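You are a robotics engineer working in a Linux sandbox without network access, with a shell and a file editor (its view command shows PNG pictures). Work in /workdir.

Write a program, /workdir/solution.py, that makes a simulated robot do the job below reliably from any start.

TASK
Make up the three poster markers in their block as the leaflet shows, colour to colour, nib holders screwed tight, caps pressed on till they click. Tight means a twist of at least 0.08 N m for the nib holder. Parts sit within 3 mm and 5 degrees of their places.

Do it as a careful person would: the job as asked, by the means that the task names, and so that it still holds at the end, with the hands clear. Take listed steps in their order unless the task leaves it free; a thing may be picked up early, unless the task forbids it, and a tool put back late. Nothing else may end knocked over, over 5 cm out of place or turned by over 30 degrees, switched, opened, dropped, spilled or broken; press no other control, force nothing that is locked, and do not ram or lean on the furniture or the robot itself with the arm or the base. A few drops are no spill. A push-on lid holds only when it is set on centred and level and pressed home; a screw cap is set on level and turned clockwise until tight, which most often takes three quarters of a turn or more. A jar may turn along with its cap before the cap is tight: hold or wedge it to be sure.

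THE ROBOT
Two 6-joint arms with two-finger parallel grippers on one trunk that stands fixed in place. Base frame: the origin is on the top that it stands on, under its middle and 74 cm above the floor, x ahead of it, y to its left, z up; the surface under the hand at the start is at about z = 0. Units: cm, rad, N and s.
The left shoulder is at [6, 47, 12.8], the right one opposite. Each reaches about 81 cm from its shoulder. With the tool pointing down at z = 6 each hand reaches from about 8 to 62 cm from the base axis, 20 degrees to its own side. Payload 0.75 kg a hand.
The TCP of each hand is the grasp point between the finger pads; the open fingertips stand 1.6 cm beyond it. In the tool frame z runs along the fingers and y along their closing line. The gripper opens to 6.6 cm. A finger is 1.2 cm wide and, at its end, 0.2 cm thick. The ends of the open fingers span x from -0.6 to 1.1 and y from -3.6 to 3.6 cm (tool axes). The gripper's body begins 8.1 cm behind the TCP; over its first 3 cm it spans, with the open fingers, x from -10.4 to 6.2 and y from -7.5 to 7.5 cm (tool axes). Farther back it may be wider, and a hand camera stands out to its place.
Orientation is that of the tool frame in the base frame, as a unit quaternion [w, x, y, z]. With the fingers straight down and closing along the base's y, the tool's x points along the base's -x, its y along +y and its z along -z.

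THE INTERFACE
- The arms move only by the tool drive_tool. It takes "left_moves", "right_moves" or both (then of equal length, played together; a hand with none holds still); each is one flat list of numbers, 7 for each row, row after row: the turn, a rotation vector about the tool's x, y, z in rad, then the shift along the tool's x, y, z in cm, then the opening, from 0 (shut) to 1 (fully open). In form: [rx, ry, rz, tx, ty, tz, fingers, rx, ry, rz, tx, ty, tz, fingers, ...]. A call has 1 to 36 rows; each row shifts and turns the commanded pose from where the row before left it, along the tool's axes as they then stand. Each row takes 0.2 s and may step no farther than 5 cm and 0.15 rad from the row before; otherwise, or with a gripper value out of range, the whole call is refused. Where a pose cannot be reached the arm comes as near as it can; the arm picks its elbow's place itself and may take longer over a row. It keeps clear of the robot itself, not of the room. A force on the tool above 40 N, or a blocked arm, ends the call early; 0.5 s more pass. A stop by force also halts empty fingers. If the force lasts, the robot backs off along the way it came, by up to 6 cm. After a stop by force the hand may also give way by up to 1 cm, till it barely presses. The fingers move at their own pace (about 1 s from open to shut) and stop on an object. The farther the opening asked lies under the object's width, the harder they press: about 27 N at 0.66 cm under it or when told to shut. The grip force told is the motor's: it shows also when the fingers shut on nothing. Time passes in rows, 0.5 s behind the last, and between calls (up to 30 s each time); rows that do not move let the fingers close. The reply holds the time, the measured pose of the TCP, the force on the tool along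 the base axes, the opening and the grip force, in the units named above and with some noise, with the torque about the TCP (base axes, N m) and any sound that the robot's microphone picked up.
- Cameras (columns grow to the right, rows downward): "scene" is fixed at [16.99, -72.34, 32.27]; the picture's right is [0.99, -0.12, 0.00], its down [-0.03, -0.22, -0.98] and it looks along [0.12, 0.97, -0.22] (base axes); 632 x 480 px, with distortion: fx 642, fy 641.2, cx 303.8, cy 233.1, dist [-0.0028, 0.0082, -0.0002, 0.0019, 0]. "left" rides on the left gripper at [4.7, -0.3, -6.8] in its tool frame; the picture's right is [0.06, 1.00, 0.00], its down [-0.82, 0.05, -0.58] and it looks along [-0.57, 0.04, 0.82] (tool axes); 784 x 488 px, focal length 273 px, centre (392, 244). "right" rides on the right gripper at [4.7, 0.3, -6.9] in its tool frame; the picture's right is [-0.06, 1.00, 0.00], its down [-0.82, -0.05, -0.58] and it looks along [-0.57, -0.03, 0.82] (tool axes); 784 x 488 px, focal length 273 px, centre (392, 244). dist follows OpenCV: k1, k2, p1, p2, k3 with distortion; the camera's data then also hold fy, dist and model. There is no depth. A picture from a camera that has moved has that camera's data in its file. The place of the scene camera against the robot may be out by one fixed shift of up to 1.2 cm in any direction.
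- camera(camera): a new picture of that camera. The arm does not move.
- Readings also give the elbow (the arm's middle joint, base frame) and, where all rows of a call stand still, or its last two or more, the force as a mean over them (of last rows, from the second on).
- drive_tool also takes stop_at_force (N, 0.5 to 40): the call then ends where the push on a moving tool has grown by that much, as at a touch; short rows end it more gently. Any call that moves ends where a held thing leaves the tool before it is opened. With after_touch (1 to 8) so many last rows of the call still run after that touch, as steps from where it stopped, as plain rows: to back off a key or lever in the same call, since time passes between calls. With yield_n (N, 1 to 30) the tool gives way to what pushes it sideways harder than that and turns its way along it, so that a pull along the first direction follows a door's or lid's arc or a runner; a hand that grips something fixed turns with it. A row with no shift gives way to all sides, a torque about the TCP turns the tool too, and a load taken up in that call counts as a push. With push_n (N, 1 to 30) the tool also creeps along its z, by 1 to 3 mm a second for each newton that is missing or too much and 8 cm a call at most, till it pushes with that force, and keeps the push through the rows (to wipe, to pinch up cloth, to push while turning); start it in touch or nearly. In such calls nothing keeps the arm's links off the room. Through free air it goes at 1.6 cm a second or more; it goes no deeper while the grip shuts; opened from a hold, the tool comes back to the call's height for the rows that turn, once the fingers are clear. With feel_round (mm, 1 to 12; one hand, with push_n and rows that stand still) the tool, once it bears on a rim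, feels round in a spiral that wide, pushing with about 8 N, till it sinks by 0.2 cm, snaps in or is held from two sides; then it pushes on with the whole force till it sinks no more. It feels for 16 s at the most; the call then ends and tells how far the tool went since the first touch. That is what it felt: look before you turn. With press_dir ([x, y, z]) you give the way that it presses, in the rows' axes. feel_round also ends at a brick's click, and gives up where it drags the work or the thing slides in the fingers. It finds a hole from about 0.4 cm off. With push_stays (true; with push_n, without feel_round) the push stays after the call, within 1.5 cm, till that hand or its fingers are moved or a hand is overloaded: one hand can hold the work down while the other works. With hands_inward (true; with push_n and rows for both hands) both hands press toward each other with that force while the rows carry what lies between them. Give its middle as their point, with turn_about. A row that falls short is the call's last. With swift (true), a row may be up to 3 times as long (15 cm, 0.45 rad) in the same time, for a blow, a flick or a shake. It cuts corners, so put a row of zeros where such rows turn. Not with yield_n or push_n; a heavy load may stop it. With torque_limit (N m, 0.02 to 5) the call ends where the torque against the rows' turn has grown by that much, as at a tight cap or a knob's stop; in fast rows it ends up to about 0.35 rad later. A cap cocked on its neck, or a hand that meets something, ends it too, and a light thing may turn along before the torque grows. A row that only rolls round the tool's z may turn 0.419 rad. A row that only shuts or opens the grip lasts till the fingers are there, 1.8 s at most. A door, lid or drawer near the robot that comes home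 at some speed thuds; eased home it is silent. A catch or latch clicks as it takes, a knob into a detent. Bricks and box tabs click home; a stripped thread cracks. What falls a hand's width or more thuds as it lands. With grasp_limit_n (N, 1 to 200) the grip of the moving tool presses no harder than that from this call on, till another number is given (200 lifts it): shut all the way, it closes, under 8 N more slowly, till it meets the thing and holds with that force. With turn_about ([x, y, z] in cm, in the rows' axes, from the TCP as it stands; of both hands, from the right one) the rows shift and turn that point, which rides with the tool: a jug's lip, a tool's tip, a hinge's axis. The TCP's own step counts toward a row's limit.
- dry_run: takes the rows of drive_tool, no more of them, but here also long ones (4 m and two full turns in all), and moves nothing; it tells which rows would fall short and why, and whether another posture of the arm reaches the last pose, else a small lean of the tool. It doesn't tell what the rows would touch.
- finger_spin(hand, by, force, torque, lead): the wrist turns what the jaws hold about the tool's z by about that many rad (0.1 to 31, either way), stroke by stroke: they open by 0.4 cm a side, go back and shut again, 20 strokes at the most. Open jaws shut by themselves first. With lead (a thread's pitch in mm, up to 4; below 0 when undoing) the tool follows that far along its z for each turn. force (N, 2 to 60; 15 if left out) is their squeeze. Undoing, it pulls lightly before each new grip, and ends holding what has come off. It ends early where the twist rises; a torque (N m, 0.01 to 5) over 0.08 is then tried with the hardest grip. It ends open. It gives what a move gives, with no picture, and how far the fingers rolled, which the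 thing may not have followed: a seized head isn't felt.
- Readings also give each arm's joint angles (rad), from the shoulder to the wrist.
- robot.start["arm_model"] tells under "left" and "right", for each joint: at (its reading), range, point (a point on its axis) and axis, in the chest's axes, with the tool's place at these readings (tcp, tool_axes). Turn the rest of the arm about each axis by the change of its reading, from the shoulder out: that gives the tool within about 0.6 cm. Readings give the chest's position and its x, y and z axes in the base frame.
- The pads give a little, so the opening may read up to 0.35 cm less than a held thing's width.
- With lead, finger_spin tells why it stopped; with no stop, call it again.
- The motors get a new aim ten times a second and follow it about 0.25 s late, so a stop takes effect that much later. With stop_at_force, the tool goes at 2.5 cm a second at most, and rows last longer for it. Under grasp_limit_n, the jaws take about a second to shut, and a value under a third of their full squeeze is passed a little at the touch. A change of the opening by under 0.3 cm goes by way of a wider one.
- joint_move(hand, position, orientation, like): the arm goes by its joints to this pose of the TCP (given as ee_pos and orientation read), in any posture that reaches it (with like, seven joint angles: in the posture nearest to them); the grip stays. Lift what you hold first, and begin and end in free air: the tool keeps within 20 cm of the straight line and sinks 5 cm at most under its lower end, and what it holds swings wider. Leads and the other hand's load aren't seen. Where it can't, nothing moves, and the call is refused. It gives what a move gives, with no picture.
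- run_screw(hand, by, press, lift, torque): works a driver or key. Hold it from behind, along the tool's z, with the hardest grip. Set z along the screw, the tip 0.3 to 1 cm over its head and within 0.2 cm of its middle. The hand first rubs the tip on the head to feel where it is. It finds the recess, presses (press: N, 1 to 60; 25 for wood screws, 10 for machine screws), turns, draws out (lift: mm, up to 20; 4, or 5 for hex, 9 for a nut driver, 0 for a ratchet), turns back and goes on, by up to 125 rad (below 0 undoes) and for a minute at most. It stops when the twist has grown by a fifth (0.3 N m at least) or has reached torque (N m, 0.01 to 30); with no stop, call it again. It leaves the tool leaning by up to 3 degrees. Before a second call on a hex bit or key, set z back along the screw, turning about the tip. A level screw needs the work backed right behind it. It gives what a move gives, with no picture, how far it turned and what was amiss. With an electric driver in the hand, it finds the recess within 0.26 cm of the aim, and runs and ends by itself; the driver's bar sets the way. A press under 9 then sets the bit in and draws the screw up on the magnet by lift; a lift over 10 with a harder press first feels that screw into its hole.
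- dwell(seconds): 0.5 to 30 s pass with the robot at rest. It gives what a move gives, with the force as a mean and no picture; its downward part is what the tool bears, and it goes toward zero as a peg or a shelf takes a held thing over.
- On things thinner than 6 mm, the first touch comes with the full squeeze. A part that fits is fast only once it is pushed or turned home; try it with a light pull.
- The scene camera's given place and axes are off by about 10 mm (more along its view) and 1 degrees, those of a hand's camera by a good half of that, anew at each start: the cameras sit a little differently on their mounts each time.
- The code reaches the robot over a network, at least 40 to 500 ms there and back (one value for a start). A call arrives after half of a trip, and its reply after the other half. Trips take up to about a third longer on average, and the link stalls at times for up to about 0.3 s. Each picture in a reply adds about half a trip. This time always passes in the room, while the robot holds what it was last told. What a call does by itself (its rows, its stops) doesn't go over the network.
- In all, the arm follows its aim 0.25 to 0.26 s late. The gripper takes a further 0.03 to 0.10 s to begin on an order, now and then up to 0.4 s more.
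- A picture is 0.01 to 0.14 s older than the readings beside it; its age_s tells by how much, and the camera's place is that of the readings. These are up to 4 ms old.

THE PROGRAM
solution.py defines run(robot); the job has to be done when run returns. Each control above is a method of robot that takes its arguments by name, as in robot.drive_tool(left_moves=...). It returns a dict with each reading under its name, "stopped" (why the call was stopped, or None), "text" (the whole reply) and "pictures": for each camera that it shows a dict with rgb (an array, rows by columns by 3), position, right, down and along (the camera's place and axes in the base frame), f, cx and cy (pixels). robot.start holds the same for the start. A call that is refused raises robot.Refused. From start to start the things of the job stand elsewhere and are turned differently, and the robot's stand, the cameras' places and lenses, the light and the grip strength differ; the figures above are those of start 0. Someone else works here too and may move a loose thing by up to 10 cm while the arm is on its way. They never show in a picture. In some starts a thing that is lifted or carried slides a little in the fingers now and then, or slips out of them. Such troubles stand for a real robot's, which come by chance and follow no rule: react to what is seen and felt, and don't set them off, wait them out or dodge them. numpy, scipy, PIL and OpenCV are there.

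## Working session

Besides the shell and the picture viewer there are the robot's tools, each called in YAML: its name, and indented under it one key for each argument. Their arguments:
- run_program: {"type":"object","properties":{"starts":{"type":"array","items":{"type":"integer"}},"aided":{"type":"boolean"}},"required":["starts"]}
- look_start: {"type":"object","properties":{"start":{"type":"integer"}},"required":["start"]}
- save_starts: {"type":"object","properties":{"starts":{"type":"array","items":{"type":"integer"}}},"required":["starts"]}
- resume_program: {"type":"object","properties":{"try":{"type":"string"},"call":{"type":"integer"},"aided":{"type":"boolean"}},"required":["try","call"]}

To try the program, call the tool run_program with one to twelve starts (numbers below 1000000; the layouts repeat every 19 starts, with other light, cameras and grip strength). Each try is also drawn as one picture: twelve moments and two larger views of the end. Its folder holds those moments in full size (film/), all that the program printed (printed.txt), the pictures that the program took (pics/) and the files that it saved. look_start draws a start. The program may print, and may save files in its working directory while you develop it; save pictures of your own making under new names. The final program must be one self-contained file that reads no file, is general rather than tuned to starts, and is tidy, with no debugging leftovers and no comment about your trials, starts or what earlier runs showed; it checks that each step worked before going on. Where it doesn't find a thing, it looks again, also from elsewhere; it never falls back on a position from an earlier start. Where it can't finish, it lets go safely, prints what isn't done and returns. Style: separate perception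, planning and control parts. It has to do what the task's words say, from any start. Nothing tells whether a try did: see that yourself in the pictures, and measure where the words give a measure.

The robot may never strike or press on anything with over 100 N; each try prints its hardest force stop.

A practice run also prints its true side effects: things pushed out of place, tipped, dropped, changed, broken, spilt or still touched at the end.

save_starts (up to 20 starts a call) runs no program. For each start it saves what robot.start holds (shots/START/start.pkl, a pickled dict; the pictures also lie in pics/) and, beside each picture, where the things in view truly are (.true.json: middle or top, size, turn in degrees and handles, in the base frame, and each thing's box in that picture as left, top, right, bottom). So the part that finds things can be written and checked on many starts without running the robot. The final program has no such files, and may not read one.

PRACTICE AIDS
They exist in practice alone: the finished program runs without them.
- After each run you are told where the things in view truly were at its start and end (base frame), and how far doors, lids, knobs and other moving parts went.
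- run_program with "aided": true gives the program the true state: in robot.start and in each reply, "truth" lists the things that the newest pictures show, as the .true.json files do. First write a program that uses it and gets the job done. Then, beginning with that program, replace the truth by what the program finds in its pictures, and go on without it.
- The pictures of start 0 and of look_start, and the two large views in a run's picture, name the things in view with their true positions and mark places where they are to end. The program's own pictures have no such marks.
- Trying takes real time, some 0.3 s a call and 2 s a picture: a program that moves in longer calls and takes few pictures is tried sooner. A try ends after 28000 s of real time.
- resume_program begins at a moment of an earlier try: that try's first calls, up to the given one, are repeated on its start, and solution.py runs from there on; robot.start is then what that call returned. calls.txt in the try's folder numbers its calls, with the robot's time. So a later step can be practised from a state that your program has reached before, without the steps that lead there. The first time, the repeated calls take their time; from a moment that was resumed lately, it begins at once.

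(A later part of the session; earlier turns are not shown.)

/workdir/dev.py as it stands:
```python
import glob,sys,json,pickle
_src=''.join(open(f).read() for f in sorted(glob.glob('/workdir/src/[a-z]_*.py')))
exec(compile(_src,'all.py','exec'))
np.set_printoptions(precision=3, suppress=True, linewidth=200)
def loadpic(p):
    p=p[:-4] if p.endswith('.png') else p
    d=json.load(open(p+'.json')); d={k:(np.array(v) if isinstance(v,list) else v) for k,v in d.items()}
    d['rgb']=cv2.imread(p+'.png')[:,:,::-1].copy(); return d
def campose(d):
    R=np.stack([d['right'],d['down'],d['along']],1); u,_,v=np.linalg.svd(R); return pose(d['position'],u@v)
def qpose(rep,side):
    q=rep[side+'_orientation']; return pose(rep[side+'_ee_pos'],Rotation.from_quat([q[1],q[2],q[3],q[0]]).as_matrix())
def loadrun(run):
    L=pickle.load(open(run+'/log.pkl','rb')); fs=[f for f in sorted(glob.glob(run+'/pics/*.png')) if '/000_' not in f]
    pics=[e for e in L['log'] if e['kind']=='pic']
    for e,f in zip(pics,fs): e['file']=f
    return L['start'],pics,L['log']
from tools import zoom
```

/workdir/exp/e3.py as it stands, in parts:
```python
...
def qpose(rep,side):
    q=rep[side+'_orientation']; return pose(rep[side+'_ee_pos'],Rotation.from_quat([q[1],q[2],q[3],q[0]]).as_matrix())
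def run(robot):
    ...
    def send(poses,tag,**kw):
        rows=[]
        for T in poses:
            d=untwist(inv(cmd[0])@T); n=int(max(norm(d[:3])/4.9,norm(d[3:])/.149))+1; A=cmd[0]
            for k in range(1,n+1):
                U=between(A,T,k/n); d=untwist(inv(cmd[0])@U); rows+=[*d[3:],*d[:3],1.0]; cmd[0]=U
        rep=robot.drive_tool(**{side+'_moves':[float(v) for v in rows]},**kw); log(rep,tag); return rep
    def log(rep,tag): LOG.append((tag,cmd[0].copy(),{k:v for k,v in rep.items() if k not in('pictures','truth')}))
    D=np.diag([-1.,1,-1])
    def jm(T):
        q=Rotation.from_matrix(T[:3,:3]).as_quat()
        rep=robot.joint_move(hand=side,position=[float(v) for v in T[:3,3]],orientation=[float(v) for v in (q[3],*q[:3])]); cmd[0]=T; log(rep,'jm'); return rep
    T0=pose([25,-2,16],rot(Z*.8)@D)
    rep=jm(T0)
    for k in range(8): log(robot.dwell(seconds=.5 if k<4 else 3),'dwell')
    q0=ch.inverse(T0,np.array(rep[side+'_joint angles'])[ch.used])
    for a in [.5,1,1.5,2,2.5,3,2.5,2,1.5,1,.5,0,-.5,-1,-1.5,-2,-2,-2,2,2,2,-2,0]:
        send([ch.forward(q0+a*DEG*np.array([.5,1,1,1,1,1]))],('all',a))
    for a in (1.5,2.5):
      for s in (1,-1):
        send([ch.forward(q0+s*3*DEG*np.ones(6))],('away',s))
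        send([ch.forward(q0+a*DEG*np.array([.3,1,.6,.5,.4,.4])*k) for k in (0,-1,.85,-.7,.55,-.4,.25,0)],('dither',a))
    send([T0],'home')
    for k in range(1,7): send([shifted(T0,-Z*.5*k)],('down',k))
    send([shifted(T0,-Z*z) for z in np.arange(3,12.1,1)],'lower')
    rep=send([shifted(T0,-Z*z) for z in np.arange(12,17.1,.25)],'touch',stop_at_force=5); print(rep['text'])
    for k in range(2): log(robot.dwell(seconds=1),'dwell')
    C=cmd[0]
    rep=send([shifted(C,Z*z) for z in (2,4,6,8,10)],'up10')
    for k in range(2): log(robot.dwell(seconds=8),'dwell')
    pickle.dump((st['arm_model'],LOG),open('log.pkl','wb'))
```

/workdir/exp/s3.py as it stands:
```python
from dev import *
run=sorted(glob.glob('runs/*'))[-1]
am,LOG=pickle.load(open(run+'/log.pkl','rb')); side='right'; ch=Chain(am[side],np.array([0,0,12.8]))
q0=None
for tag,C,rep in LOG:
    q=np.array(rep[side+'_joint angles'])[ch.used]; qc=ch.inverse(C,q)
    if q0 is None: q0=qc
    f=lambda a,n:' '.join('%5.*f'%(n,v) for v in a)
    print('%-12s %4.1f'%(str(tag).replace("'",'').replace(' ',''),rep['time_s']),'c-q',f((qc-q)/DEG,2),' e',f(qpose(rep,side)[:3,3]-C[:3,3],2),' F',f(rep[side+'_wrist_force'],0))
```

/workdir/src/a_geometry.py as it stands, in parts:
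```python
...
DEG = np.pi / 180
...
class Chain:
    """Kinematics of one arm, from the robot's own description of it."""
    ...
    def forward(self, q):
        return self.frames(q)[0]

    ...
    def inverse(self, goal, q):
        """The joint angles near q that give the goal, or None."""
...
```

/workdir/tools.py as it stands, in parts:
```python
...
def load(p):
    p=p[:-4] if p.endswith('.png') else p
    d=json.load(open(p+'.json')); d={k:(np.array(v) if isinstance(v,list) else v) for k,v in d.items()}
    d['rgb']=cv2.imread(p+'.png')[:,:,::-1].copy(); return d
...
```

```bash
cd /workdir && ./py exp/s3.py
```

```text
jm            1.5 c-q  0.19 -2.76  0.57  0.02 -0.61 -0.49  e  0.19  0.01 -2.06  F     5    13     2
dwell         2.7 c-q  0.13 -2.64  0.29  0.13 -0.49 -0.37  e  0.12 -0.02 -2.10  F     6    12     3
dwell         4.0 c-q  0.13 -2.53  0.17  0.13 -0.38 -0.37  e  0.10 -0.03 -2.09  F     5    11     1
dwell         5.3 c-q  0.13 -2.53  0.17  0.13 -0.38 -0.37  e  0.09 -0.03 -2.08  F     5    10     1
dwell         6.6 c-q  0.13 -2.53  0.17  0.13 -0.38 -0.37  e  0.08 -0.04 -2.06  F     4    10     2
dwell        10.4 c-q  0.01 -2.35  0.06  0.13 -0.38 -0.37  e  0.06 -0.06 -2.02  F     4     7     1
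dwell        14.2 c-q  0.01 -2.24 -0.06  0.13 -0.26 -0.37  e  0.03 -0.05 -1.95  F     3     7     0
dwell        18.0 c-q  0.01 -2.24 -0.06  0.13 -0.26 -0.37  e  0.02 -0.05 -1.89  F     4     6    -0
dwell        21.9 c-q  0.01 -2.13 -0.06  0.13 -0.26 -0.37  e  0.00 -0.05 -1.81  F     2     5    -0
(all,0.5)    22.9 c-q  0.03 -1.51  0.16  0.40  0.12  0.01  e  0.27  0.07 -1.25  F     3     8     2
(all,1)      23.9 c-q  0.23 -1.01  0.25  0.10 -0.18  0.45  e  0.24 -0.03 -0.75  F     0     1     1
(all,1.5)    24.9 c-q  0.13 -0.51 -0.16  0.20  0.32  0.15  e  0.19 -0.01 -0.57  F     2     3     3
(all,2)      26.1 c-q -0.02 -0.24 -0.23  0.30  0.31 -0.15  e  0.12 -0.02 -0.28  F    -1    -2     1
(all,2.5)    27.1 c-q  0.18 -0.26 -0.02  0.11  0.23  0.23  e  0.16  0.03 -0.20  F     0     2     2
(all,3)      28.2 c-q  0.02 -0.33 -0.15  0.44  0.22 -0.07  e  0.14 -0.03 -0.33  F    -1    -3     1
(all,2.5)    29.2 c-q -0.23 -0.94 -0.65 -0.01 -0.28 -0.17  e -0.28 -0.26 -0.99  F    -3    -8    -2
(all,2)      30.2 c-q -0.19 -1.44 -0.92 -0.10 -0.21 -0.38  e -0.33 -0.35 -1.59  F    -2    -4    -3
(all,1.5)    31.3 c-q -0.04 -1.94 -0.73 -0.26 -0.37 -0.08  e -0.32 -0.31 -1.91  F    -2    -2    -4
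(all,1)      32.2 c-q -0.17 -2.33 -0.32  0.04 -0.41 -0.06  e -0.24 -0.19 -2.17  F    -1    -1    -4
(all,0.5)    33.2 c-q -0.14 -2.54 -0.42 -0.06 -0.16 -0.28  e -0.25 -0.10 -2.36  F    -1    -2    -5
(all,0)      34.2 c-q -0.22 -2.53 -0.63 -0.16 -0.26 -0.20  e -0.31 -0.15 -2.49  F    -0     0    -4
(all,-0.5)   35.3 c-q -0.24 -2.63 -0.56  0.03 -0.48 -0.47  e -0.25 -0.19 -2.52  F     0     2    -3
(all,-1)     36.3 c-q -0.20 -2.55 -0.71 -0.18 -0.29 -0.29  e -0.27 -0.14 -2.58  F    -0    -0    -5
(all,-1.5)   37.3 c-q -0.05 -2.65 -0.53 -0.16 -0.50  0.02  e -0.19 -0.09 -2.61  F    -0     1    -2
(all,-2)     38.4 c-q -0.18 -2.23 -1.03  0.02 -0.09 -0.37  e -0.24 -0.09 -2.49  F     1     2    -3
(all,-2)     39.4 c-q -0.18 -2.23 -0.97  0.02 -0.09 -0.37  e -0.20 -0.09 -2.44  F     1     1    -4
(all,-2)     40.4 c-q -0.18 -2.12 -0.97  0.02 -0.09 -0.37  e -0.16 -0.07 -2.39  F     1     2    -2
(all,2)      41.6 c-q  0.21 -0.13 -0.12  0.41  0.42  0.14  e  0.27 -0.02 -0.17  F     1     1     2
(all,2)      42.6 c-q  0.21 -0.13 -0.35  0.30  0.42  0.14  e  0.25 -0.08 -0.31  F     0    -0     1
(all,2)      43.7 c-q  0.10 -0.13 -0.35  0.30  0.42  0.14  e  0.23 -0.10 -0.34  F     1    -0     2
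(all,-2)     44.9 c-q -0.18 -2.75 -0.63  0.02 -0.37 -0.48  e -0.17 -0.05 -2.73  F     0    -0    -4
(all,0)      45.9 c-q  0.19 -0.64 -0.06  0.42  0.54  0.14  e  0.35  0.06 -0.61  F     2     3     2
(away,1)     47.1 c-q  0.32 -0.33 -0.04  0.09  0.50  0.10  e  0.31  0.05 -0.30  F     0    -0     2
(dither,1.5) 49.8 c-q  0.01 -1.61 -0.12 -0.10 -0.26 -0.09  e -0.03 -0.08 -1.45  F     0     2    -1
(away,-1)    51.0 c-q -0.12 -2.43 -0.77 -0.29 -0.45 -0.17  e -0.26 -0.05 -2.65  F    -1     1    -3
(dither,1.5) 53.7 c-q  0.01 -0.52 -0.46 -0.10  0.02  0.14  e -0.02 -0.11 -0.69  F    -1    -3     1
(away,1)     55.0 c-q  0.09 -0.33  0.25  0.32  0.22  0.22  e  0.28  0.09 -0.14  F     1     1     3
(dither,2.5) 58.1 c-q  0.01 -1.44 -0.34  0.02 -0.20 -0.09  e -0.06 -0.13 -1.42  F     1     1     0
(away,-1)    59.2 c-q -0.18 -2.26 -1.23 -0.29 -0.11 -0.28  e -0.33 -0.04 -2.63  F     0     1    -3
(dither,2.5) 62.4 c-q  0.01 -1.61 -0.23  0.02 -0.20 -0.20  e -0.02 -0.10 -1.47  F     0    -2    -2
home         63.3 c-q  0.01 -1.55 -0.23  0.02 -0.26 -0.20  e -0.02 -0.09 -1.45  F    -0    -2    -2
(down,1)     64.3 c-q  0.01 -1.51  0.42  0.02 -0.79 -0.20  e -0.02 -0.06 -1.08  F     3     8     3
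(down,2)     65.3 c-q  0.01 -1.45  0.48  0.13 -0.62 -0.20  e  0.00  0.00 -1.01  F     4     7     2
(down,3)     66.3 c-q  0.01 -1.37  0.45  0.13 -0.55 -0.20  e  0.01  0.03 -0.92  F     2     7     3
(down,4)     67.5 c-q  0.01 -1.27  0.50  0.13 -0.53 -0.20  e  0.01  0.01 -0.82  F     3     6     3
(down,5)     68.5 c-q  0.01 -1.16  0.19  0.13 -0.44 -0.20  e -0.03 -0.05 -0.89  F     2     6     3
(down,6)     69.6 c-q  0.01 -1.03  0.25  0.02 -0.52 -0.20  e -0.03 -0.08 -0.78  F     2     5     4
lower        72.4 c-q  0.01  0.40  0.48  0.02 -1.15  0.54  e  0.00 -0.06  0.56  F     1     0    18
touch        74.2 c-q  0.13  4.94  3.20 -0.10 -8.58  0.59  e -0.07 -0.23  5.68  F    -4    -8    -2
dwell        75.9 c-q  0.01  4.83  3.37  0.13 -9.09  0.13  e -0.04 -0.33  5.77  F    -2    -5    -1
dwell        77.7 c-q  0.01  4.83  3.37  0.13 -9.21  0.13  e -0.04 -0.32  5.78  F    -2    -4     0
up10         79.5 c-q  0.01  0.13  7.73  0.13 -10.65  0.02  e -0.07 -0.31  4.15  F    -0    -1    -5
dwell        88.4 c-q -0.10  0.36  8.24  0.19 -10.93  0.02  e -0.08 -0.21  4.56  F     1     1    -2
dwell        97.3 c-q -0.10  0.53  8.36  0.19 -10.93  0.02  e -0.07 -0.17  4.83  F     0     3    -2
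```

```bash
cd /workdir && python3 - <<'EOF'
s=open('exp/e3.py').read()
i=s.index("    for k in range(8): log"); j=s.index("    pickle.dump")
s=s[:i]+"""    q0=ch.inverse(T0,np.array(rep[side+'_joint angles'])[ch.used])
    send([ch.forward(q0-3*DEG*np.ones(6))],'pre')
    for a in np.arange(0,.81,.05):
        send([ch.forward(q0+a*DEG*np.ones(6))],('fine','%.2f'%a))
    for a in np.arange(1,3.6,.3):
        send([ch.forward(q0+(a-.3+k*.1)*DEG*np.ones(6)) for k in (1,2,3)],('slow','%.2f'%a))
    for a in np.arange(0,-3,-.3):
        send([ch.forward(q0+(a+.3-k*.1)*DEG*np.ones(6)) for k in (1,2,3)],('slow','%.2f'%a))
"""+s[j:]
open('exp/e4.py','w').write(s)
EOF
cat src/a_geometry.py exp/e4.py > solution.py
cat > exp/s4.py <<'EOF'
from dev import *
run=sorted(glob.glob('runs/*'))[-1]
am,LOG=pickle.load(open(run+'/log.pkl','rb')); side='right'; ch=Chain(am[side],np.array([0,0,12.8]))
q0=None
for tag,C,rep in LOG:
    q=np.array(rep[side+'_joint angles'])[ch.used]; qc=ch.inverse(C,q)
    if q0 is None: q0=qc
    f=lambda a,n:' '.join('%5.*f'%(n,v) for v in a)
    print('%-12s'%(str(tag).replace("'",'').replace(' ','')),'mrad',' '.join('%4d'%round(v*1000) for v in q),'c-q',f((qc-q)/DEG,2),' pos-fk',f(qpose(rep,side)[:3,3]-ch.forward(q)[:3,3],2))
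EOF
```

```text
(no output)
```

run_program:
  starts: [7]
  aided: true

```text
start 7: the program ran to its end; ended at 48 s after 38 calls; force stops 0; side effects: none; picture: runs/006_start7/film.png
truly, at the start (base frame, cm): marker block middle [22.8, 8.2, 1.7], turned -83.0 degrees; marker barrel middle [20.0, 33.6, 1.1], turned -115.0 degrees; ink cartridge middle [33.1, -14.7, 6.4], turned -86.0 degrees; marker barrel middle [25.8, 22.0, 1.1], turned -84.0 degrees; ink cartridge middle [33.4, -19.2, 6.4], turned -86.0 degrees; marker barrel middle [32.5, 28.4, 1.1], turned -102.0 degrees; ink cartridge middle [32.7, -10.2, 6.4], turned -86.0 degrees; nib holder middle [7.0, 9.7, 2.7], turned -151.0 degrees; marker cap middle [36.0, 3.3, 1.6], turned -167.0 degrees; nib holder middle [23.2, -9.0, 2.7], turned -66.0 degrees; marker cap middle [26.3, -23.6, 1.6], turned 154.0 degrees; nib holder middle [40.2, -19.2, 2.7], turned -16.0 degrees; marker cap middle [35.3, -1.2, 1.6], turned -9.0 degrees; cartridge holder middle [33.1, -14.7, 2.0], turned -86.0 degrees; marker leaflet middle [51.9, 16.7, 13.3], turned -95.0 degrees; memo cube middle [31.0, -32.0, 2.5], turned -94.0 degrees
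truly, at the end (base frame, cm): marker block middle [22.8, 8.2, 1.7], turned -83.0 degrees; marker barrel middle [20.0, 33.6, 1.1], turned -115.0 degrees; ink cartridge middle [33.1, -14.7, 6.4], turned -86.0 degrees; marker barrel middle [25.8, 22.0, 1.1], turned -84.0 degrees; ink cartridge middle [33.4, -19.2, 6.4], turned -86.0 degrees; marker barrel middle [32.5, 28.4, 1.1], turned -102.0 degrees; ink cartridge middle [32.7, -10.2, 6.4], turned -86.0 degrees; nib holder middle [7.0, 9.7, 2.7], turned -151.0 degrees; marker cap middle [36.0, 3.3, 1.6], turned -167.0 degrees; nib holder middle [23.2, -9.0, 2.7], turned -66.0 degrees; marker cap middle [26.3, -23.6, 1.6], turned 154.0 degrees; nib holder middle [40.2, -19.2, 2.7], turned -16.0 degrees; marker cap middle [35.3, -1.2, 1.6], turned -9.0 degrees; cartridge holder middle [33.1, -14.7, 2.0], turned -86.0 degrees; marker leaflet middle [51.9, 16.7, 13.3], turned -95.0 degrees; memo cube middle [31.0, -32.0, 2.5], turned -94.0 degrees
```

```bash
cd /workdir && ./py exp/s4.py
```

```text
jm           mrad 1168  517 1122    0 1552  379 c-q  0.19 -2.76  0.57  0.02 -0.61 -0.49  pos-fk -0.00 -0.02 -0.01
pre          mrad 1124  461 1091  -52 1499  323 c-q -0.29 -2.55 -0.65 -0.00 -0.57 -0.28  pos-fk  0.01  0.03  0.02
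(fine,0.00)  mrad 1171  473 1131   -5 1538  372 c-q  0.01 -0.24  0.06  0.30  0.20 -0.09  pos-fk -0.03  0.03 -0.02
(fine,0.05)  mrad 1171  475 1134   -2 1538  372 c-q  0.06 -0.30 -0.07  0.18  0.25 -0.04  pos-fk -0.02  0.01  0.06
(fine,0.10)  mrad 1173  475 1138   -2 1538  372 c-q -0.00 -0.25 -0.24  0.23  0.30  0.01  pos-fk  0.05 -0.03  0.02
(fine,0.15)  mrad 1173  476 1140   -2 1541  374 c-q  0.05 -0.26 -0.31  0.28  0.17 -0.05  pos-fk  0.01  0.01  0.00
(fine,0.20)  mrad 1173  476 1140   -2 1541  374 c-q  0.10 -0.21 -0.26  0.33  0.22 -0.00  pos-fk -0.01 -0.02 -0.05
(fine,0.25)  mrad 1173  476 1141   -2 1541  375 c-q  0.15 -0.16 -0.27  0.38  0.27 -0.01  pos-fk -0.02 -0.01 -0.08
(fine,0.30)  mrad 1173  478 1141    5 1541  375 c-q  0.20 -0.22 -0.22  0.03  0.32  0.04  pos-fk -0.03 -0.03 -0.01
(fine,0.35)  mrad 1175  480 1143    5 1545  375 c-q  0.13 -0.29 -0.28  0.08  0.15  0.09  pos-fk  0.02  0.01 -0.02
(fine,0.40)  mrad 1175  482 1143    5 1546  375 c-q  0.18 -0.35 -0.23  0.13  0.14  0.14  pos-fk  0.01  0.01 -0.01
(fine,0.45)  mrad 1176  483 1143    5 1546  377 c-q  0.18 -0.36 -0.18  0.18  0.19  0.08  pos-fk  0.01  0.02  0.03
(fine,0.50)  mrad 1176  483 1143    5 1546  377 c-q  0.23 -0.31 -0.13  0.23  0.24  0.13  pos-fk  0.00  0.02  0.00
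(fine,0.55)  mrad 1178  483 1147    7 1548  380 c-q  0.16 -0.26 -0.31  0.17  0.17  0.00  pos-fk -0.02  0.02 -0.03
(fine,0.60)  mrad 1180  485 1147    7 1548  382 c-q  0.10 -0.32 -0.26  0.22  0.22 -0.06  pos-fk  0.01 -0.01 -0.03
(fine,0.65)  mrad 1180  487 1147    7 1548  382 c-q  0.15 -0.39 -0.21  0.27  0.27 -0.01  pos-fk  0.00 -0.02  0.04
(fine,0.70)  mrad 1180  487 1154    7 1548  382 c-q  0.20 -0.34 -0.56  0.31  0.32  0.04  pos-fk  0.01  0.02  0.03
(fine,0.75)  mrad 1180  489 1154   14 1550  382 c-q  0.25 -0.40 -0.51 -0.04  0.26  0.09  pos-fk -0.01  0.07  0.09
(fine,0.80)  mrad 1180  489 1154   16 1550  382 c-q  0.30 -0.35 -0.46 -0.10  0.31  0.14  pos-fk  0.01  0.05  0.06
(slow,1.00)  mrad 1183  492 1154   16 1553  386 c-q  0.33 -0.32 -0.26  0.10  0.34  0.11  pos-fk -0.03  0.02 -0.02
(slow,1.30)  mrad 1189  496 1157   21 1555  387 c-q  0.28 -0.25 -0.13  0.11  0.52  0.35  pos-fk  0.03 -0.02  0.01
(slow,1.60)  mrad 1194  503 1161   28 1564  391 c-q  0.30 -0.35 -0.06  0.01  0.31  0.42  pos-fk  0.01 -0.04  0.02
(slow,1.90)  mrad 1199  510 1166   30 1569  396 c-q  0.31 -0.45 -0.05  0.20  0.32  0.44  pos-fk  0.00  0.03  0.08
(slow,2.20)  mrad 1204  518 1171   35 1578  401 c-q  0.32 -0.61 -0.03  0.21  0.10  0.45  pos-fk -0.02  0.04  0.02
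(slow,2.50)  mrad 1210  520 1180   40 1580  405 c-q  0.28 -0.43 -0.25  0.22  0.29  0.52  pos-fk  0.07  0.00  0.01
(slow,2.80)  mrad 1215  524 1182   45 1583  410 c-q  0.29 -0.36 -0.06  0.24  0.42  0.53  pos-fk  0.04 -0.02 -0.04
(slow,3.10)  mrad 1222  529 1190   51 1588  417 c-q  0.19 -0.34 -0.22  0.19  0.43  0.43  pos-fk  0.01 -0.01 -0.04
(slow,3.40)  mrad 1227  536 1197   56 1595  428 c-q  0.21 -0.45 -0.32  0.21  0.33  0.10  pos-fk  0.03 -0.02  0.04
(slow,0.00)  mrad 1171  513 1140    3 1545  375 c-q  0.01 -2.53 -0.46 -0.16 -0.20 -0.26  pos-fk -0.02  0.03 -0.05
(slow,-0.30) mrad 1166  508 1140   -2 1539  370 c-q  0.00 -2.54 -0.76 -0.17 -0.16 -0.27  pos-fk -0.01  0.01  0.06
(slow,-0.60) mrad 1164  503 1134  -10 1534  361 c-q -0.19 -2.55 -0.71 -0.01 -0.17 -0.06  pos-fk -0.02  0.00  0.01
(slow,-0.90) mrad 1157  497 1124  -12 1529  354 c-q -0.08 -2.51 -0.44 -0.20 -0.19  0.04  pos-fk -0.00 -0.01 -0.04
(slow,-1.20) mrad 1150  492 1121  -16 1522  347 c-q  0.02 -2.52 -0.57 -0.27 -0.09  0.14  pos-fk  0.03  0.00 -0.01
(slow,-1.50) mrad 1147  485 1119  -24 1515  346 c-q -0.11 -2.42 -0.76 -0.11  0.01 -0.10  pos-fk  0.00  0.04 -0.04
(slow,-1.80) mrad 1141  483 1103  -28 1513  342 c-q -0.07 -2.61 -0.14 -0.18 -0.17 -0.17  pos-fk  0.03 -0.00  0.01
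(slow,-2.10) mrad 1136  478 1103  -38 1510  339 c-q -0.08 -2.62 -0.44  0.10 -0.30 -0.30  pos-fk -0.00  0.05 -0.01
(slow,-2.40) mrad 1129  471 1101  -40 1503  330 c-q  0.02 -2.52 -0.63 -0.09 -0.20 -0.08  pos-fk -0.01  0.03  0.01
(slow,-2.70) mrad 1124  464 1094  -44 1496  326 c-q  0.01 -2.42 -0.52 -0.16 -0.10 -0.15  pos-fk -0.00  0.02 -0.07
```

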